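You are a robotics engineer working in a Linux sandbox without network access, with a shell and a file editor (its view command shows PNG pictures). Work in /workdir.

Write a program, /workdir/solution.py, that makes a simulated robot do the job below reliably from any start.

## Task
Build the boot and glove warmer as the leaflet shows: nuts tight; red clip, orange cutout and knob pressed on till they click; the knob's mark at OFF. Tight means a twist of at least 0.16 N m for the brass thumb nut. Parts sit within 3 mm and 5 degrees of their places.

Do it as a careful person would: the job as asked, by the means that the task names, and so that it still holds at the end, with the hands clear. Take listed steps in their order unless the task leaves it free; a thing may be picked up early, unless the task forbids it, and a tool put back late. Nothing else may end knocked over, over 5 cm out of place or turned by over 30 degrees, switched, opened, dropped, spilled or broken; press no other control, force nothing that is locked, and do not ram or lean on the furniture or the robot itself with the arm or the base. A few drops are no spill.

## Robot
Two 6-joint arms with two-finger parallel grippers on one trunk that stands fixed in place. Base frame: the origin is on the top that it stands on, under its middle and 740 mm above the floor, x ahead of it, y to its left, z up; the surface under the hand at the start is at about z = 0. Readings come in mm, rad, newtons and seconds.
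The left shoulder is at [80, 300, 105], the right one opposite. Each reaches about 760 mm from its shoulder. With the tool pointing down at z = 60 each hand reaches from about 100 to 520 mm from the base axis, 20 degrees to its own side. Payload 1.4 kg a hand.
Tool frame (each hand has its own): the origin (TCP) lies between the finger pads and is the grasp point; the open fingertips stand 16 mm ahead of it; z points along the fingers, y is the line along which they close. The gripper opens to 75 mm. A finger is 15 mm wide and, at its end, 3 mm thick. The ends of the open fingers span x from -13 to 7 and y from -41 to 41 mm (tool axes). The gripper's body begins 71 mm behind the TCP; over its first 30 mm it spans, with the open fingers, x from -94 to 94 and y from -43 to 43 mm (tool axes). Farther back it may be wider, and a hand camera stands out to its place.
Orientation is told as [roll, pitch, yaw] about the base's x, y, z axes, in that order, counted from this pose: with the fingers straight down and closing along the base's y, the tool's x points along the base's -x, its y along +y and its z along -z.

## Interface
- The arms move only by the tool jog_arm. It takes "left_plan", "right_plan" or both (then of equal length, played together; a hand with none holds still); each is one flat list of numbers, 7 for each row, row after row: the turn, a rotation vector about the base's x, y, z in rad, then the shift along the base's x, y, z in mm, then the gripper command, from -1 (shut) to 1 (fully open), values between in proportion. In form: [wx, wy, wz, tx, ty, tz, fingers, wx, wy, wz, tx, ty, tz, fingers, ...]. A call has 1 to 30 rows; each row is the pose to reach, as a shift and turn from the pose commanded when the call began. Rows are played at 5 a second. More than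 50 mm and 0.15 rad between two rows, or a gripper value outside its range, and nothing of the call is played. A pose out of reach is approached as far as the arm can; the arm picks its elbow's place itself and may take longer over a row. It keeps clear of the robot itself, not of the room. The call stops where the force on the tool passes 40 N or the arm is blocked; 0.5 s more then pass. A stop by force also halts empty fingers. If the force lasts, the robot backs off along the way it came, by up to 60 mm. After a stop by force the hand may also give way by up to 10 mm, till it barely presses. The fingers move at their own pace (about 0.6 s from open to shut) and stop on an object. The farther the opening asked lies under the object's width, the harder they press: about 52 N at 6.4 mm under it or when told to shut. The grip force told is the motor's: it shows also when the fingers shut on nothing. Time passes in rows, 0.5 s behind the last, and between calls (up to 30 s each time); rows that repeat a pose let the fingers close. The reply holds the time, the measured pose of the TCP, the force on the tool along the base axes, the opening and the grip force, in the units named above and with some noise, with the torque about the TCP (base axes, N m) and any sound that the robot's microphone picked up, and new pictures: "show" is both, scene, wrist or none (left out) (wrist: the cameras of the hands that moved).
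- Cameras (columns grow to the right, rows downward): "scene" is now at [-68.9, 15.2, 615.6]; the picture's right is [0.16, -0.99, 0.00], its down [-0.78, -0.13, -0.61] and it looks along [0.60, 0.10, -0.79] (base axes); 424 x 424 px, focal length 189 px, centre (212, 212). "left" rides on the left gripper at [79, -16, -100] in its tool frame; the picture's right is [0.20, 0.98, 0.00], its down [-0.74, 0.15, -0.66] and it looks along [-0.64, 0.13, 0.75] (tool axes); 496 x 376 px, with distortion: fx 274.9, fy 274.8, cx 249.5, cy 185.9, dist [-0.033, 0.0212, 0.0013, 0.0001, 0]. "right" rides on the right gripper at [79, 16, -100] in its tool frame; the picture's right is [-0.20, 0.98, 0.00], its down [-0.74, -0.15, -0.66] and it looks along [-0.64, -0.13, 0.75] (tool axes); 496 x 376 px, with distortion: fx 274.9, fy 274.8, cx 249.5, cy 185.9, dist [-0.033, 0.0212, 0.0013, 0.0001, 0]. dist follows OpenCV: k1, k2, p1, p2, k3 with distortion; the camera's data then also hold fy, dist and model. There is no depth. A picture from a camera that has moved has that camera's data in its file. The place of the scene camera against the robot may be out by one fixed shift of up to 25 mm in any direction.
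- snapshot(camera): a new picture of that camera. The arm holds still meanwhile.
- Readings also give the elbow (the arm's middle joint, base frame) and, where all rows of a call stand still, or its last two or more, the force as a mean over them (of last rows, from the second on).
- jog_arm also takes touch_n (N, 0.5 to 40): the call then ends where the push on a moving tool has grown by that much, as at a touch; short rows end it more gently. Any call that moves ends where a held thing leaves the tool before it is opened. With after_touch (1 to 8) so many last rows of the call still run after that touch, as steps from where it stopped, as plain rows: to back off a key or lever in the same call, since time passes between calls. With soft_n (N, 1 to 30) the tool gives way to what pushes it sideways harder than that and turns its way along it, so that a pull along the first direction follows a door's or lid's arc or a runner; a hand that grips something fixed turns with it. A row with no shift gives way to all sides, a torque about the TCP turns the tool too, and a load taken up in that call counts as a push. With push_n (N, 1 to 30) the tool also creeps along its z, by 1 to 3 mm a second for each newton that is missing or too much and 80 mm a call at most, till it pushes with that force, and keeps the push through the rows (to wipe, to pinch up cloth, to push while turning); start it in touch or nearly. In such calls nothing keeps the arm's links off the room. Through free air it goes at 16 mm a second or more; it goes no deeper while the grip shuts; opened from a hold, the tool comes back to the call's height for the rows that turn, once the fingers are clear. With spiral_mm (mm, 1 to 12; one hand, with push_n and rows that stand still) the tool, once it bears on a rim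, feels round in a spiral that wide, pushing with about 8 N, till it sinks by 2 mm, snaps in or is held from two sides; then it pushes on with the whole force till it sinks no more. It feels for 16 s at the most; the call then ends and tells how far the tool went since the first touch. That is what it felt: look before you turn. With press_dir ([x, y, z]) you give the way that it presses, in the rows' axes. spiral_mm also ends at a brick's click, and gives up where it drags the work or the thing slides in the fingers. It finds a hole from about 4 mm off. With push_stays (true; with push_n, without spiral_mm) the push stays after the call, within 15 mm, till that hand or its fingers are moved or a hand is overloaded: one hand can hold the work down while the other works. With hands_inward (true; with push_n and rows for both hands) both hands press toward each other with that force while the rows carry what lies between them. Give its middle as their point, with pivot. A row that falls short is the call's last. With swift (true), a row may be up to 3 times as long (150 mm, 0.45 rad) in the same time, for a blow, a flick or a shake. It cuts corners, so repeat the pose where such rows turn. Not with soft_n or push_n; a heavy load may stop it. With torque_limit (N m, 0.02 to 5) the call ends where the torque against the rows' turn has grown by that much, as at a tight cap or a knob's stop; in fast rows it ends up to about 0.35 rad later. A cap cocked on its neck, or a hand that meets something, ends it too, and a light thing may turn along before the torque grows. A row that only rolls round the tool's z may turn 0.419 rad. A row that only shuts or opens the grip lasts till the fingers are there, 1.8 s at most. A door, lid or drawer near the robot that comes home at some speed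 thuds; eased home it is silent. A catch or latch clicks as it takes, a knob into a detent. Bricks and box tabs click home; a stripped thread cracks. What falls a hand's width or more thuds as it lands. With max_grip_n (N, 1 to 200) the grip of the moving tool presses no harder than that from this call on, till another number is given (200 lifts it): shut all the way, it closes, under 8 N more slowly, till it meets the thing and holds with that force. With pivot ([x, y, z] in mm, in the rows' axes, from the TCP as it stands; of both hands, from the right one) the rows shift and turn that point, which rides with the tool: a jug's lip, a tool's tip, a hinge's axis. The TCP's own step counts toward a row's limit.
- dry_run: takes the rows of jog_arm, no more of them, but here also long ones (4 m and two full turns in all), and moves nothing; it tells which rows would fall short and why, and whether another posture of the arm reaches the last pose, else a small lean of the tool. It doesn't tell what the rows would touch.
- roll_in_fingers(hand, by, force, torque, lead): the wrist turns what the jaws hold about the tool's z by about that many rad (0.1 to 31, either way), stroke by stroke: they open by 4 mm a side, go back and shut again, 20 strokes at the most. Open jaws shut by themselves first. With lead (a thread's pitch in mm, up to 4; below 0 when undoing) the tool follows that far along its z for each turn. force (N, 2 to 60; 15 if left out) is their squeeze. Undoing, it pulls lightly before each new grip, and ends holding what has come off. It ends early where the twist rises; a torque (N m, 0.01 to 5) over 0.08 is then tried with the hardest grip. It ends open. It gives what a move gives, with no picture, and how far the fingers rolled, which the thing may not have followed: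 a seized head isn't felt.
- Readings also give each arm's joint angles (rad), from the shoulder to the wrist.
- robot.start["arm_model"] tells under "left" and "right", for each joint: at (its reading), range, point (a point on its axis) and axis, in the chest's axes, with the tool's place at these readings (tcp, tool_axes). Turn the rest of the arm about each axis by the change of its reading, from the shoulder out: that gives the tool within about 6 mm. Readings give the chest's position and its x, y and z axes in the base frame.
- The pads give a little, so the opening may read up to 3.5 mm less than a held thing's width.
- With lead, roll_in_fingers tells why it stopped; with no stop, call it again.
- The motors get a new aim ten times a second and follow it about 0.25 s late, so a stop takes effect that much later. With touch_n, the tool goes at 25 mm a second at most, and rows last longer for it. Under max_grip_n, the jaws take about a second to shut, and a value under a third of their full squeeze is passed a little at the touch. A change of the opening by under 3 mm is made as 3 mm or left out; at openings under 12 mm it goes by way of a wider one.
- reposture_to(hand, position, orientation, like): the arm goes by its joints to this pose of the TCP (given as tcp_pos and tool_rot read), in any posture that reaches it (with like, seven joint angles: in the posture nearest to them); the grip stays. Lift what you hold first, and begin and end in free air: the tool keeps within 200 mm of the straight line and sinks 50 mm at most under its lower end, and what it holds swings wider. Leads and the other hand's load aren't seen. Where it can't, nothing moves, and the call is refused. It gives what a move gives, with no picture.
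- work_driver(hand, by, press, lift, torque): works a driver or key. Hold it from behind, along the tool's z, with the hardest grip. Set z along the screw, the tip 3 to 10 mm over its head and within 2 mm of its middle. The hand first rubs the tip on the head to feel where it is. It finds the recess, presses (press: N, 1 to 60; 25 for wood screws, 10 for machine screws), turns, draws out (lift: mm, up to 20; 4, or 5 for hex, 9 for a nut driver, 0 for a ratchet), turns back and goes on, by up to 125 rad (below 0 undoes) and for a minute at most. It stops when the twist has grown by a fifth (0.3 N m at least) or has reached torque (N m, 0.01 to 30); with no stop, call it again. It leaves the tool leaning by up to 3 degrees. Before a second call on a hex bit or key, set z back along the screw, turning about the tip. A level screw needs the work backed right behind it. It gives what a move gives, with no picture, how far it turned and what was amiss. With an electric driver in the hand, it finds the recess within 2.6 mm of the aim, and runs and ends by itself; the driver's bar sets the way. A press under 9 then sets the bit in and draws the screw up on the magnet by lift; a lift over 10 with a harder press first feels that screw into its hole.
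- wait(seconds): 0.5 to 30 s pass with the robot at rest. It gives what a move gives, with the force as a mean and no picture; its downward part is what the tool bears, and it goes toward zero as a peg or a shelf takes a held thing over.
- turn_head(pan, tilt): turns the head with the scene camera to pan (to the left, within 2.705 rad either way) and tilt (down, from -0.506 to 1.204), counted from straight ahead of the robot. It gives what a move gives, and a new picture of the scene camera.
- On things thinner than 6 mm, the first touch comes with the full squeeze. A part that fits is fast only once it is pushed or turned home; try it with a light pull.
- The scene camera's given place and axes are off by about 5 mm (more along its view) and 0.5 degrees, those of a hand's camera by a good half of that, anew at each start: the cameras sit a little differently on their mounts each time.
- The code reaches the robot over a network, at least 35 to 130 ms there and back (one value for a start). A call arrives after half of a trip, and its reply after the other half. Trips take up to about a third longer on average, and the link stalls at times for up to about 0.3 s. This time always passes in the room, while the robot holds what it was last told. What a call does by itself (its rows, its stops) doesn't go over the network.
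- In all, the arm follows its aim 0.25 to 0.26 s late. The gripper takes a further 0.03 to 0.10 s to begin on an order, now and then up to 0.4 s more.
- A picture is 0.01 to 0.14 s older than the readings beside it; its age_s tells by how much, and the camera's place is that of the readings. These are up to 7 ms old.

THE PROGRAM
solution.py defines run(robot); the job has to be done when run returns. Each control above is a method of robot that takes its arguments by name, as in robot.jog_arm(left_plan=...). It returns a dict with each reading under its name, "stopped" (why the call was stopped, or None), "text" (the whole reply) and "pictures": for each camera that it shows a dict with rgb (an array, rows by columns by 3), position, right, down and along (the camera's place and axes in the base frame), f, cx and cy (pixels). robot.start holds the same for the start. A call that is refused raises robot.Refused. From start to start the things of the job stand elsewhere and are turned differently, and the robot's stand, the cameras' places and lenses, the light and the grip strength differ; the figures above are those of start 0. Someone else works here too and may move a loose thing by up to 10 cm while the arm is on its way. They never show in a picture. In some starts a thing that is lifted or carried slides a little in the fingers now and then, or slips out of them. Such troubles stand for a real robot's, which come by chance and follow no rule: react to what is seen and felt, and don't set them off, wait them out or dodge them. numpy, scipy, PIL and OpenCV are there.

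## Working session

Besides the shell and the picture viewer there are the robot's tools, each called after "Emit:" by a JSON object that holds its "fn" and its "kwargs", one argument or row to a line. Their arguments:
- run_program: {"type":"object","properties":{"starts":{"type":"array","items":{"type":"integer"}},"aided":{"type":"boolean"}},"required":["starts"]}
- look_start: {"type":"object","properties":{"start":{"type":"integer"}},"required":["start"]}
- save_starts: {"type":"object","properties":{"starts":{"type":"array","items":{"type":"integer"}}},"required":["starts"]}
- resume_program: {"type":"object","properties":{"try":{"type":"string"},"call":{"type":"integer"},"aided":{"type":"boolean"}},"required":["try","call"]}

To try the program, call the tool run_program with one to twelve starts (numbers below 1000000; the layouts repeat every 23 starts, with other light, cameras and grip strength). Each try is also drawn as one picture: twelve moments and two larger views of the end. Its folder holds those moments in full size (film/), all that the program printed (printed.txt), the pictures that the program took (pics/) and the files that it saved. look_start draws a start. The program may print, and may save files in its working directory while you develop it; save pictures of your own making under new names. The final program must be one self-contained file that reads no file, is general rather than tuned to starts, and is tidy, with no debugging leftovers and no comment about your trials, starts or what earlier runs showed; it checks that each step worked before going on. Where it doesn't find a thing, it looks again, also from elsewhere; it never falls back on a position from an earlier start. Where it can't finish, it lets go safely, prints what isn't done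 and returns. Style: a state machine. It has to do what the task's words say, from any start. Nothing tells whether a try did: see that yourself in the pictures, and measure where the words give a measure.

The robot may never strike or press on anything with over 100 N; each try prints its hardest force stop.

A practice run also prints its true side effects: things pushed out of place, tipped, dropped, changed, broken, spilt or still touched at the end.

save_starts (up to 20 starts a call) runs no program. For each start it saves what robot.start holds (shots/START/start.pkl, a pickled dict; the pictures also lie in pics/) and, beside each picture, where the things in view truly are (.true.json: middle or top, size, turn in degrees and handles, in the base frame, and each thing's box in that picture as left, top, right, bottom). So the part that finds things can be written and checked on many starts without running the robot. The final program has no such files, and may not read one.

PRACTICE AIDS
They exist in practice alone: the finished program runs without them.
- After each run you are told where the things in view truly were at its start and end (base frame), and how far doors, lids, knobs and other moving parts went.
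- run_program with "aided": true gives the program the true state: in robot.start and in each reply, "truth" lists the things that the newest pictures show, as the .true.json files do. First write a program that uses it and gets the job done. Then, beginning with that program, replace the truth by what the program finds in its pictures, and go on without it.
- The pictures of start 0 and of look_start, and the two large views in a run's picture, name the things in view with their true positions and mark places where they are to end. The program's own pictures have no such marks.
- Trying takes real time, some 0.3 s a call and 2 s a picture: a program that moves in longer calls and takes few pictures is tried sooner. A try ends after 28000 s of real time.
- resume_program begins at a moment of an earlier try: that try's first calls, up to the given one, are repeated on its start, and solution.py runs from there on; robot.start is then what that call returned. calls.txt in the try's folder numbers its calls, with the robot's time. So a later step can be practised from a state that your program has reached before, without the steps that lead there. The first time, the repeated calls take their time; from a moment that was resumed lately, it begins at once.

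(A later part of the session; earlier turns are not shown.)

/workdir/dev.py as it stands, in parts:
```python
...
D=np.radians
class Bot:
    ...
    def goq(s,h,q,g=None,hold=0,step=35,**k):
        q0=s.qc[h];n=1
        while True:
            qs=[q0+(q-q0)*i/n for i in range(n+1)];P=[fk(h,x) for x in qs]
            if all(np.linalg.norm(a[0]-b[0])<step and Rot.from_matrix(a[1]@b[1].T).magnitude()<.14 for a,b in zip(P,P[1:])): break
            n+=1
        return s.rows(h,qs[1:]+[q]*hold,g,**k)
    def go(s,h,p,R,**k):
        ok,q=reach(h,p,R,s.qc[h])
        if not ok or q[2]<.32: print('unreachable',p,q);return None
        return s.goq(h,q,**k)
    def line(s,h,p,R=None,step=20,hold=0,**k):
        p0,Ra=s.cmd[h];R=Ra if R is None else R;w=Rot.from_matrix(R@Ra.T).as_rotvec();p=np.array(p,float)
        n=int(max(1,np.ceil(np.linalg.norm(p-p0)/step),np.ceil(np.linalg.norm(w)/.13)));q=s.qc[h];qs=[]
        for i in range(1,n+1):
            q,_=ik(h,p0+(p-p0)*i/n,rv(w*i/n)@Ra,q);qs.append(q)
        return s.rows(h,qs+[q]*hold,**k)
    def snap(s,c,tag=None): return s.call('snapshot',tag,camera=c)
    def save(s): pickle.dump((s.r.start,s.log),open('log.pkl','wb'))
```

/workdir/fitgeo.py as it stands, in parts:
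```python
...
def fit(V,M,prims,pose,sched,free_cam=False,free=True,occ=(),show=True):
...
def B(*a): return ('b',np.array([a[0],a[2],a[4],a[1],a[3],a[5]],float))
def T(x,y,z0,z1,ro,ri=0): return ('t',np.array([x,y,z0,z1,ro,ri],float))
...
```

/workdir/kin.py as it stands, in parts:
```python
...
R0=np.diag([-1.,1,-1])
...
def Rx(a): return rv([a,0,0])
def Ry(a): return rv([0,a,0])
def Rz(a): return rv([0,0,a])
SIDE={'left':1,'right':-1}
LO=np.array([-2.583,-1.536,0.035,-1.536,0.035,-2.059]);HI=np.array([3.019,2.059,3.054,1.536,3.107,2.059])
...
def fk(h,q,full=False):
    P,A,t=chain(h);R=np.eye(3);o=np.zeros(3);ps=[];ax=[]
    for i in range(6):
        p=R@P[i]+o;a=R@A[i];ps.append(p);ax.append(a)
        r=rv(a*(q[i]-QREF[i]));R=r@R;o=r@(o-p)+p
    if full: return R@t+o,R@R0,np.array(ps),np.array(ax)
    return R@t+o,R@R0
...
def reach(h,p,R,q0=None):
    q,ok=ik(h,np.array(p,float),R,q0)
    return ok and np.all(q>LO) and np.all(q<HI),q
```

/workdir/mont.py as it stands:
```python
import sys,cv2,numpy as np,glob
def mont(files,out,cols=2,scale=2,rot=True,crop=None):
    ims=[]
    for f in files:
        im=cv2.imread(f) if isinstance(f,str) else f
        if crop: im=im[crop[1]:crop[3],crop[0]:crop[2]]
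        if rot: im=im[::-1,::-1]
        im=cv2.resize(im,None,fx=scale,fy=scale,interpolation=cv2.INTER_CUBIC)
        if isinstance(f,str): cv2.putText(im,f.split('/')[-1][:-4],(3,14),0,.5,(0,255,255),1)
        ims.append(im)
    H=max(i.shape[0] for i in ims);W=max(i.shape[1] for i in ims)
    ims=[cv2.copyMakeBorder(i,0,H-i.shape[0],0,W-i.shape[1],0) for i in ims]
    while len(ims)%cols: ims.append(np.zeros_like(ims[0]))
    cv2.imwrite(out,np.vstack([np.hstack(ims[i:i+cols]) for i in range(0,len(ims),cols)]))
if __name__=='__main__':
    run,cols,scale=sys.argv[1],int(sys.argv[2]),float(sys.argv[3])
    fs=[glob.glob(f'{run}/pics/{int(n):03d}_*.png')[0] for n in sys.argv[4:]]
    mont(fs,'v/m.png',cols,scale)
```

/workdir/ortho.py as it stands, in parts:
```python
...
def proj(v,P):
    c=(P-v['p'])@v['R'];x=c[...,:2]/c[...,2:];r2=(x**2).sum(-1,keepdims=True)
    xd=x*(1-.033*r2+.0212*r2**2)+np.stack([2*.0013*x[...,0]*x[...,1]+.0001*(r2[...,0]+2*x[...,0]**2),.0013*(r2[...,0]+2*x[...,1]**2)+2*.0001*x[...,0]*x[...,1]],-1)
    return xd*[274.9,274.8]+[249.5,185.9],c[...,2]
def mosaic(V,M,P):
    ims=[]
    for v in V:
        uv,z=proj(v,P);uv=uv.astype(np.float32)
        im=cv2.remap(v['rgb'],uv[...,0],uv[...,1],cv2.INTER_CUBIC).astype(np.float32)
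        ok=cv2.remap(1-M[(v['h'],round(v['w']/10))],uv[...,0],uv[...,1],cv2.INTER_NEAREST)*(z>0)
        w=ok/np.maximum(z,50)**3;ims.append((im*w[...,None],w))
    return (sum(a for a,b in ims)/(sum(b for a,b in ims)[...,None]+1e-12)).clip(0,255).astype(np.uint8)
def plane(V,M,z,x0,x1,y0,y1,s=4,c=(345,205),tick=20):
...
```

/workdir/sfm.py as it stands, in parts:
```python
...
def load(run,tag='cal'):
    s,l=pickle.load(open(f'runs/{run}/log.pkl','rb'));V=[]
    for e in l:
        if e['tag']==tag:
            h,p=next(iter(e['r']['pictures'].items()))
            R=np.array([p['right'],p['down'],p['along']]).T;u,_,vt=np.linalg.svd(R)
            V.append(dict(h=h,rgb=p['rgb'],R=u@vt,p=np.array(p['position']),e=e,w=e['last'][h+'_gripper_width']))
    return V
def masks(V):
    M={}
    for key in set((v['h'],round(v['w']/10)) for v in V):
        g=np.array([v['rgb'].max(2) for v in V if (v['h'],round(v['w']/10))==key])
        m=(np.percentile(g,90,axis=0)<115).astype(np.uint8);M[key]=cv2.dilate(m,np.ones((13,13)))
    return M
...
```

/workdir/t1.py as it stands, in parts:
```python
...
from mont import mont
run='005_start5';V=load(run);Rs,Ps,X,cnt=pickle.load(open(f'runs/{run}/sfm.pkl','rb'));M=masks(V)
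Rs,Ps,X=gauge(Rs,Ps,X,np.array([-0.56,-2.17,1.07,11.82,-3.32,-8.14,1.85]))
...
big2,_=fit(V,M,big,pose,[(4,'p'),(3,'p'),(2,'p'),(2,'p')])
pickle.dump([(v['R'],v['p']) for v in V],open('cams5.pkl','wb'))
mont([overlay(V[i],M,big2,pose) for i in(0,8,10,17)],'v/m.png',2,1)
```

View /workdir/v/m.png

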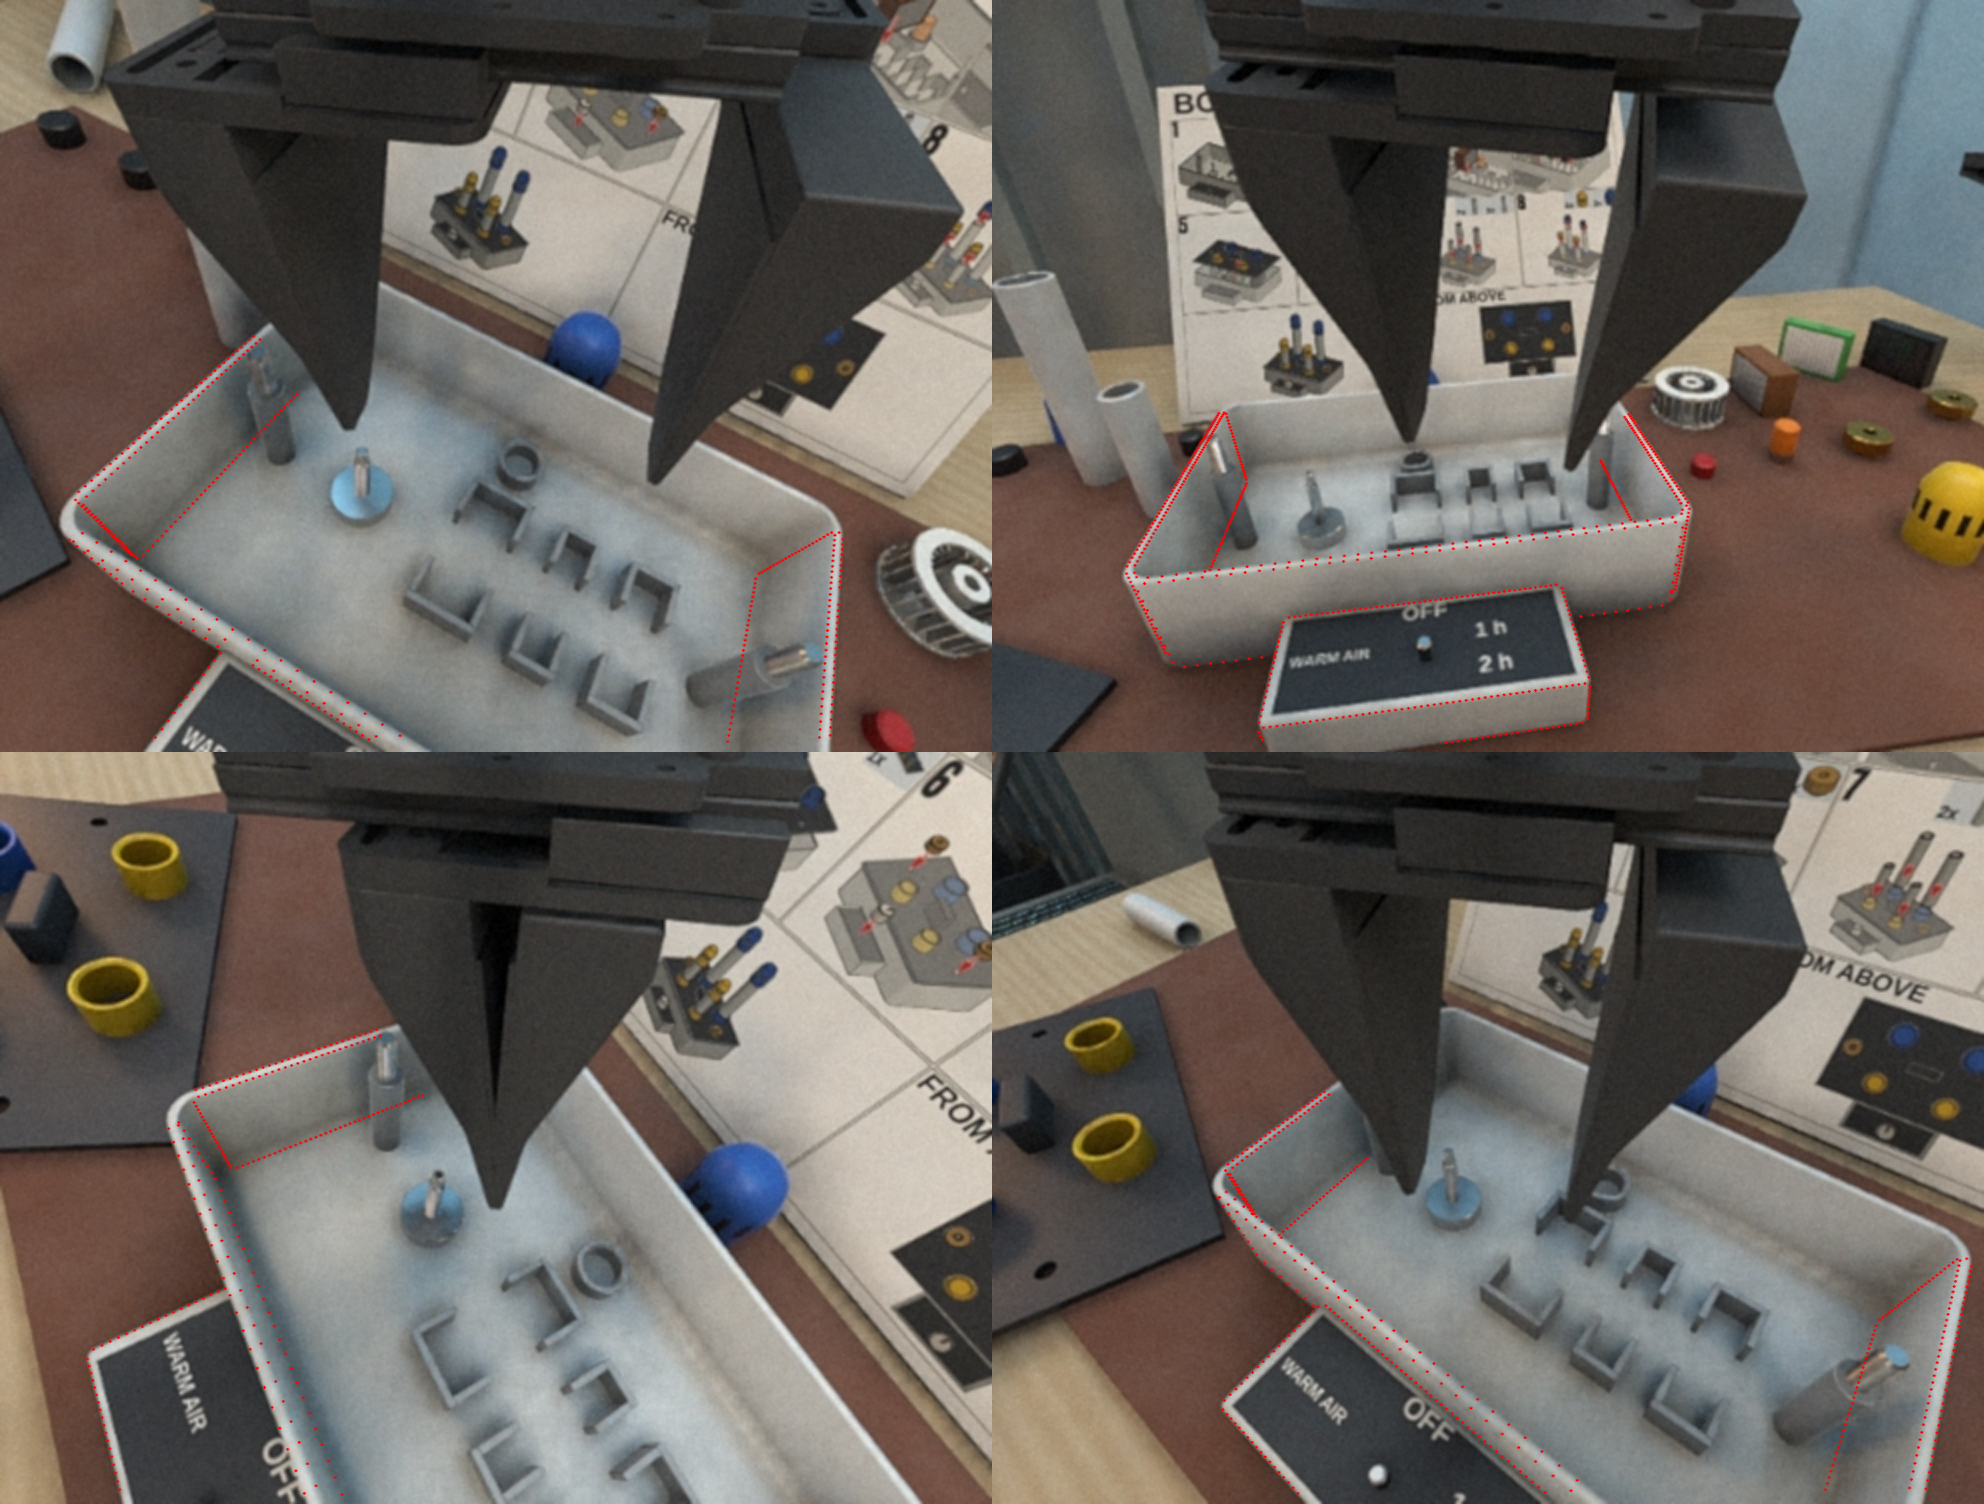

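```bash
cd /workdir; cat > t2.py <<'E'
from fitgeo import *
run='005_start5';V=load(run);M=masks(V)
for v,(R,p) in zip(V,pickle.load(open('cams5.pkl','rb'))): v['R']=R;v['p']=p
near=[v for v in V if np.linalg.norm(v['p']-[345,205,20])<270];print(len(near))
def side(V,M,x,y0,y1,z0,z1,s=7):
    Y,Z=np.meshgrid(np.arange(y1,y0,-1/s),np.arange(z1,z0,-1/s))
    im=mosaic(V,M,np.stack([Y*0+x+345,Y+205,Z],-1))[:,:,::-1].copy()
    for z in range(int(np.ceil(z0/10))*10,z1,10): cv2.putText(im,'-'+str(z),(0,int((z1-z)*s)+4),0,.4,(0,0,255),1)
    for y in range(int(np.ceil(y0/10))*10,y1,10): cv2.putText(im,'|'+str(y),(int((y1-y)*s)-1,12),0,.4,(0,0,255),1)
    return im
a=plane(near,M,28,-40,75,-95,25,7,tick=10)
front=[v for v in near if abs(v['p'][1]-205-62)<70]
front2=[v for v in near if abs(v['p'][1]-205-108)<70]
front3=[v for v in V if abs(v['p'][1]-205)<70 and v['p'][0]<160]
b=np.hstack([side(front,M,0,40,85,-15,100),side(front2,M,0,88,128,-15,100),side(front3,M,-108,-20,20,-15,100)])
cv2.imwrite('v/m.png',np.hstack([a,b]))
E
python3 t2.py
```

```text
25
```

View /workdir/v/m.png

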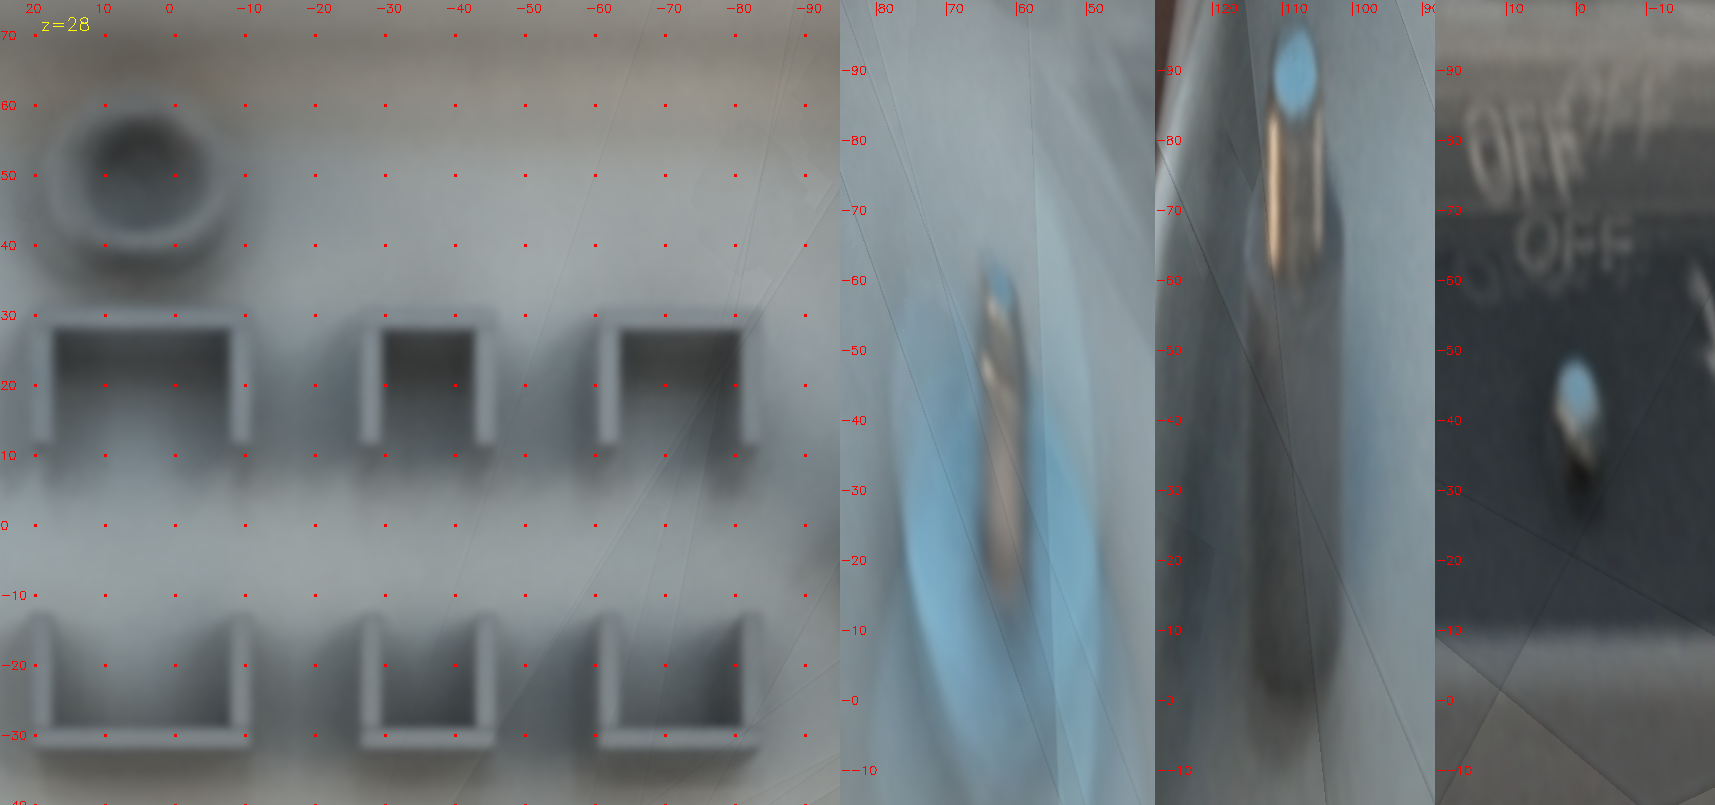

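```bash
cd /workdir; cat > t3.py <<'E'
from fitgeo import *
from mont import mont
run='005_start5';V=load(run);M=masks(V)
for v,(R,p) in zip(V,pickle.load(open('cams5.pkl','rb'))): v['R']=R;v['p']=p
pose=(np.eye(3),np.array([345,205,0.]))
walls=[B(76,80,-130,130,6,66),B(-80,-76,-130,130,6,66),B(-80,80,126,130,6,66),B(-80,80,-130,-126,6,66),B(-130,-80,-65,65,6,36)]
det=[T(0,62,10,20,15),T(0,62,20,57,3),T(52,5,10,23,11,8.5),T(0,108,10,66,7),T(0,-108,10,66,7),T(0,108,66,88,4),T(0,-108,66,88,4),T(-108,0,36,44,3),B(-128,-82,-61,61,36,36.1)]
for y,w in[(5,12.6),(-36,6.6),(-72,8.6)]:
    det+=[B(28.6,31.1,y-w-2.5,y+w+2.5,10,28),B(-31.1,-28.6,y-w-2.5,y+w+2.5,10,28)]
    for s in(1,-1): det+=[B(12,28.6,*sorted([y+s*w,y+s*(w+2.5)]),10,28),B(-28.6,-12,*sorted([y+s*w,y+s*(w+2.5)]),10,28)]
d2,_=fit(V,M,det,pose,[(2.5,'p'),(2,'p'),(1.5,'p'),(1.5,'p'),(1.5,'p')],occ=walls)
E
python3 t3.py
cat > solution.py <<'E'
import sys,os
sys.path.insert(0,'/workdir')
from dev import *
def views(b,h,rng,tgts,n,zmin,dist,ok_fn,yaws,g=None,tag='cal',tilts=(-20,35)):
    k=0;tries=0
    while k<n and tries<3000:
        tries+=1
        yaw=rng.uniform(*yaws);tilt=rng.uniform(*tilts);side=rng.uniform(-15,15)
        R=Rz(D(yaw))@Ry(D(-tilt))@Rx(D(side))@R0
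        d=R@np.array([-.40,.1*SIDE[h],.9]);tgt=np.array(tgts[k%len(tgts)],float)
        cam=tgt-d*rng.uniform(*dist);p=cam-R@[79,-16*SIDE[h],-100]
        ok,q=reach(h,p,R)
        if not ok or q[2]<.4 or p[2]<zmin or not ok_fn(p) or np.any(q<LO+.05) or np.any(q>HI-.05): continue
        path=[fk(h,b.qc[h]+(q-b.qc[h])*t)[0] for t in np.linspace(0,1,10)]
        if min(x[2] for x in path[1:])<min(zmin-8,path[0][2]): continue
        b.goq(h,q,g=[1,-1,0][k%3] if g is None else g,hold=2);b.snap(h,tag);k+=1
def run(robot):
    b=Bot(robot);rng=np.random.default_rng(1);h='left'
    b.line(h,b.cmd[h][0]+[0,0,50])
    b.go(h,[230,400,220],Rz(D(30))@Ry(D(-25))@R0)
    h='right';b.line(h,b.cmd[h][0]+[0,0,20])
    views(b,h,rng,[(345,5,20)],12,140,(230,330),lambda p:p[0]<400 and p[1]<50,(-30,110),tilts=(-20,20))
    views(b,h,rng,[(446,-179,20),(455,-275,26),(455,-330,26),(443,-376,14),(500,-432,20),(420,-443,8),(285,-285,30),(285,-195,16)],32,88,(160,230),lambda p:p[1]<-170 and p[0]<500,(-130,110),g=-1)
    b.go(h,[300,-300,160],Ry(D(-20))@R0)
    # the left camera looks at the right gripper
    h='left'
    views(b,h,rng,[(345,5,20)],8,160,(230,330),lambda p:p[0]<350 and p[1]<200,(-110,0),tilts=(0,20))
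    views(b,h,rng,[(261,396,20),(261,330,20),(261,460,20)],15,110,(190,300),lambda p:p[0]<300 and p[1]>280,(-90,140),g=-1,tilts=(-20,20))
    views(b,h,rng,[(408,388,30),(421,293,120),(389,174,30),(496,279,60)],8,190,(200,330),lambda p:p[0]<420 and p[1]>150,(-60,60),g=-1,tilts=(10,50))
    b.save()
E
```

```text
p 2.5 0.589 
p 2 0.305 
p 1.5 0.237 
p 1.5 0.223 
p 1.5 0.215 
t   -0.13    61.92    11.35    21.63    13.74     0.00?
t    0.08    61.98    21.32?   56.21     3.22     0.00?
t   53.52     4.82    11.22    22.18    11.59     8.51 
t   -0.11   108.07    11.99    65.59     6.72     0.00?
t   -0.47  -108.07    12.31    65.54     6.76     0.00?
t    0.16   108.01    66.66    87.52     3.78     0.00?
t    0.10  -108.07    66.72    86.82     4.02     0.00?
t -109.83    -0.08    36.00?   46.11     2.69     0.00?
b -128.00?  -61.00?   36.00?  -82.00?   61.00?   36.10?
b   28.25   -11.03    11.95    31.54    20.68    27.54 
b  -31.88   -10.90    12.13   -29.02    20.54    28.09 
b   12.38    17.50    12.06    25.81?   20.64    27.53 
b  -28.34    17.65    11.83   -12.41    20.53    27.97 
b   12.22   -10.87    11.86    28.78?   -7.80    27.37 
b  -29.21?  -10.78    12.08   -12.45    -7.93    27.83 
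b   28.50   -46.14    11.46?   30.99   -26.17    27.20 
b  -31.87   -45.86    12.02   -28.90   -26.31    27.96 
b   12.29   -29.53    12.04    26.54?  -26.42    27.46 
b  -28.51?  -29.39    12.12   -12.55   -26.50    27.94 
b   12.23   -45.90    12.03    28.28?  -42.82    27.43 
b  -29.14?  -45.80    11.89?  -12.53   -42.93    27.91 
b   28.40   -84.23    11.57    30.91   -60.03    27.40 
b  -31.95   -83.77    12.22   -28.98   -60.30    28.03 
b   12.23   -63.53    12.27    26.26?  -60.38    27.54 
b  -28.74?  -63.45    12.33   -12.56   -60.50    27.97 
b   12.08   -83.83    12.04    27.92?  -80.82    27.52 
b  -29.08?  -83.76    12.06?  -12.62   -80.92    27.93 
```

Emit:
{"fn": "run_program", "kwargs": {
  "starts": [0]
}}

```text
start 0: the program ran to its end; ended at 234 s after 154 calls; force stops 0; side effects: none; picture: runs/006_start0/film.png
truly, at the start (base frame, mm): white fan wheel middle [446.0, -179.0, 20.0], turned 9.0 degrees; copper heater block middle [455.0, -275.0, 26.0], turned -90.0 degrees; green dust filter middle [455.0, -330.0, 29.0], turned -90.0 degrees; black charcoal filter middle [519.0, -432.0, 23.0], turned -9.0 degrees; black warmer deck middle [261.0, 396.0, 22.0], turned 82.0 degrees; long air pipe middle [478.0, 452.0, 75.0], turned 67.0 degrees; blue boot nozzle middle [408.0, 388.0, 32.0], turned 70.0 degrees; short air pipe middle [496.0, 279.0, 51.0], turned 57.0 degrees; yellow glove nozzle middle [285.0, -285.0, 32.0], turned -90.0 degrees; long air pipe middle [421.0, 293.0, 81.0], turned -12.0 degrees; blue boot nozzle middle [389.0, 174.0, 32.0], turned 180.0 degrees; short air pipe middle [483.0, 45.0, 51.0], turned -63.0 degrees; yellow glove nozzle middle [285.0, -365.0, 32.0], turned -90.0 degrees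; red fan clip middle [490.0, -79.0, 12.0], turned 125.0 degrees; orange thermal cutout middle [443.0, -376.0, 14.0], turned -137.0 degrees; brass thumb nut middle [460.0, -443.0, 8.0], turned 171.0 degrees
truly, at the end (base frame, mm): white fan wheel middle [446.0, -179.0, 20.0], turned 9.0 degrees; copper heater block middle [455.0, -275.0, 26.0], turned -90.0 degrees; green dust filter middle [455.0, -330.0, 29.0], turned -90.0 degrees; black charcoal filter middle [519.0, -432.0, 23.0], turned -9.0 degrees; black warmer deck middle [261.0, 396.0, 22.0], turned 82.0 degrees; long air pipe middle [478.0, 452.0, 75.0], turned 67.0 degrees; blue boot nozzle middle [408.0, 388.0, 32.0], turned 70.0 degrees; short air pipe middle [496.0, 279.0, 51.0], turned 57.0 degrees; yellow glove nozzle middle [285.0, -285.0, 32.0], turned -90.0 degrees; long air pipe middle [421.0, 293.0, 81.0], turned -12.0 degrees; blue boot nozzle middle [389.0, 174.0, 32.0], turned 180.0 degrees; short air pipe middle [483.0, 45.0, 51.0], turned -63.0 degrees; yellow glove nozzle middle [285.0, -365.0, 32.0], turned -90.0 degrees; red fan clip middle [490.0, -79.0, 12.0], turned 125.0 degrees; orange thermal cutout middle [443.0, -376.0, 14.0], turned -137.0 degrees; brass thumb nut middle [460.0, -443.0, 8.0], turned 171.0 degrees
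REACH 1 ['left hand out of reach, approached as far as the arm can: row 3 (row 3: joint 4 at its end (1 is at the shoulder); short by 12.0 mm and 0.0 rad)']
```

```bash
cd /workdir; cat > t4.py <<'E'
from fitgeo import *
from mont import mont
V=load('006_start0')
def crops(tgt,size,n=6,h=None,out=220,V=V):
    c=[]
    for v in V:
        uv,z=proj(v,np.array(tgt,float))
        if z<60 or not(25<uv[0]<470 and 25<uv[1]<260): continue
        if uv[1]>130 and (v['w']>5 and 20<uv[0]<480 or abs(uv[0]-(215 if v['h']=='right' else 280))<(uv[1]-100)*.8): continue
        r=int(size*275/z);im=cv2.copyMakeBorder(v['rgb'][:,:,::-1],200,200,200,200,0)[int(uv[1])+200-r:int(uv[1])+200+r,int(uv[0])+200-r:int(uv[0])+200+r]
        if im.size: c.append((z,cv2.resize(im,(out,out),interpolation=cv2.INTER_CUBIC)))
    c.sort(key=lambda x:x[0]);c=[x[1] for x in c[:n]]
    return c+[np.zeros((out,out,3),np.uint8)]*(n-len(c))
if __name__=='__main__':
    ims=[]
    for t,s in [((446,-179,20),48),((455,-275,26),50),((455,-330,26),50),((519,-432,23),50),((443,-376,14),32),((460,-443,8),32),((285,-195,16),32),((285,-285,32),45)]: ims+=crops(t,s,8,out=230)
    mont(ims,'v/m.png',8,1)
E
python3 t4.py
```

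```text
(no output)
```

View /workdir/v/m.png

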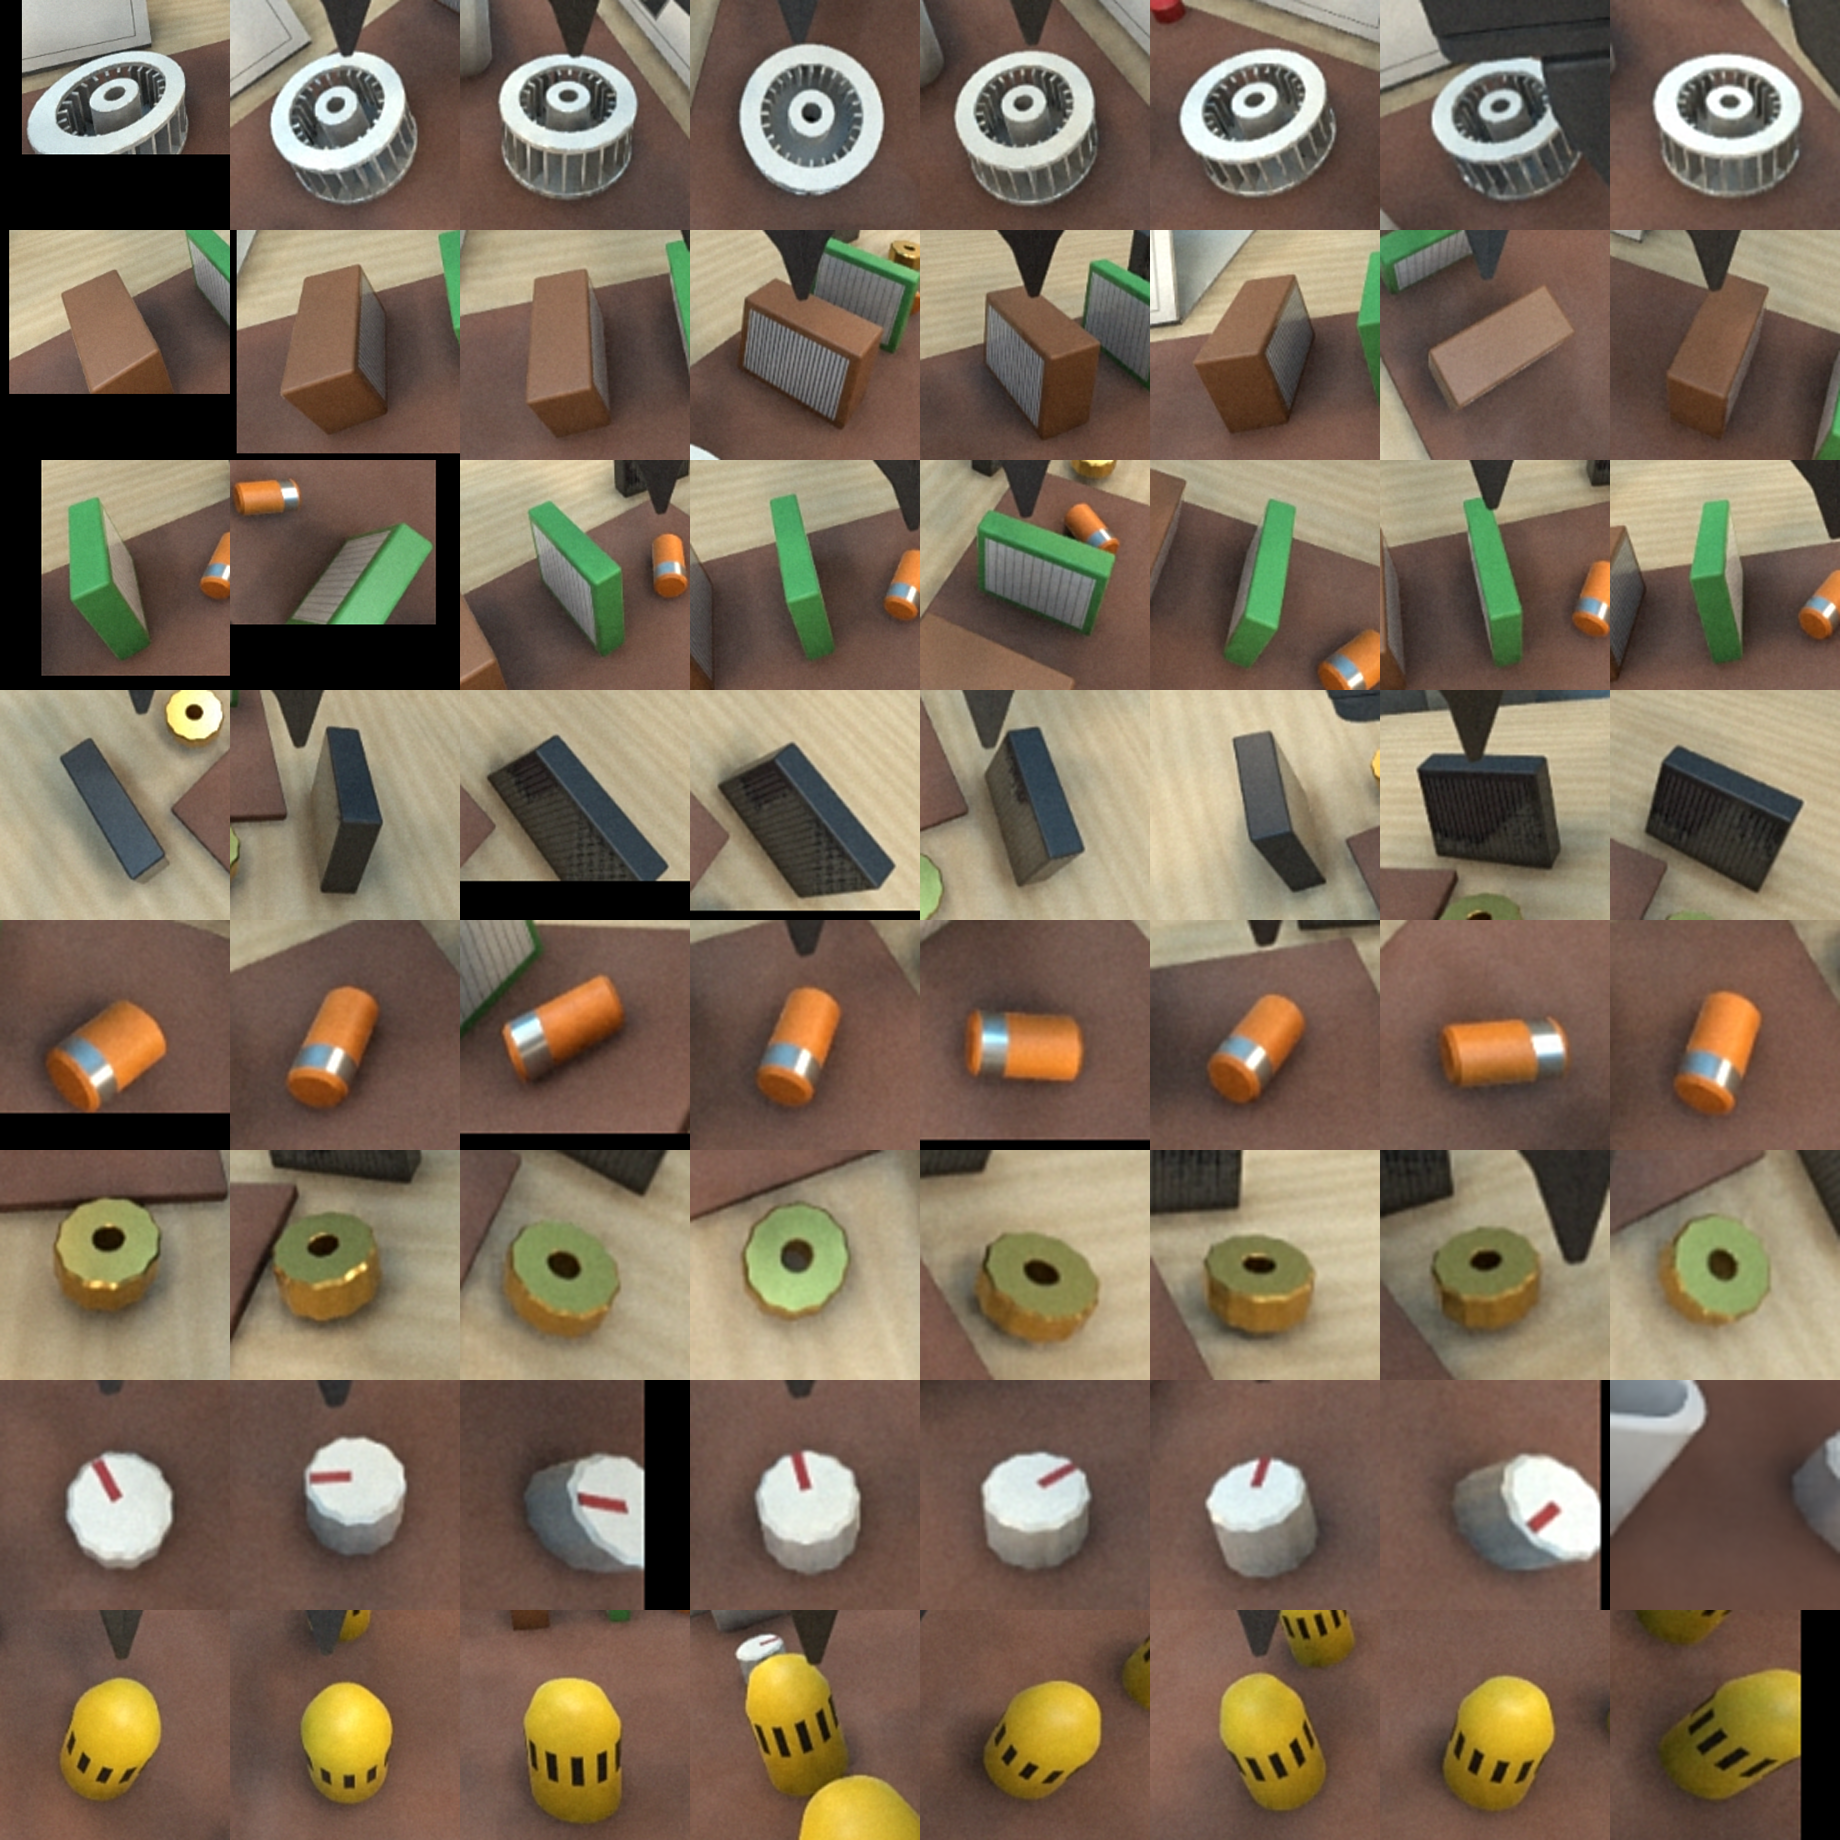

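```bash
cd /workdir; python3 - <<'E'
from t4 import *
ims=[V[i]['rgb'][:,:,::-1].copy() for i in (53,55,57,61,67,68,69,72,74)]
mont(ims,'v/m.png',3,1.25)
V4=load('004_start0',None) if 0 else None
im=cv2.imread('runs/004_start0/pics/018_right.png')[::-1,::-1]
cv2.imwrite('v/m1.png',cv2.resize(im[185:376,100:496],None,fx=4.5,fy=4.5,interpolation=cv2.INTER_CUBIC))
E
```

```text
(no output)
```

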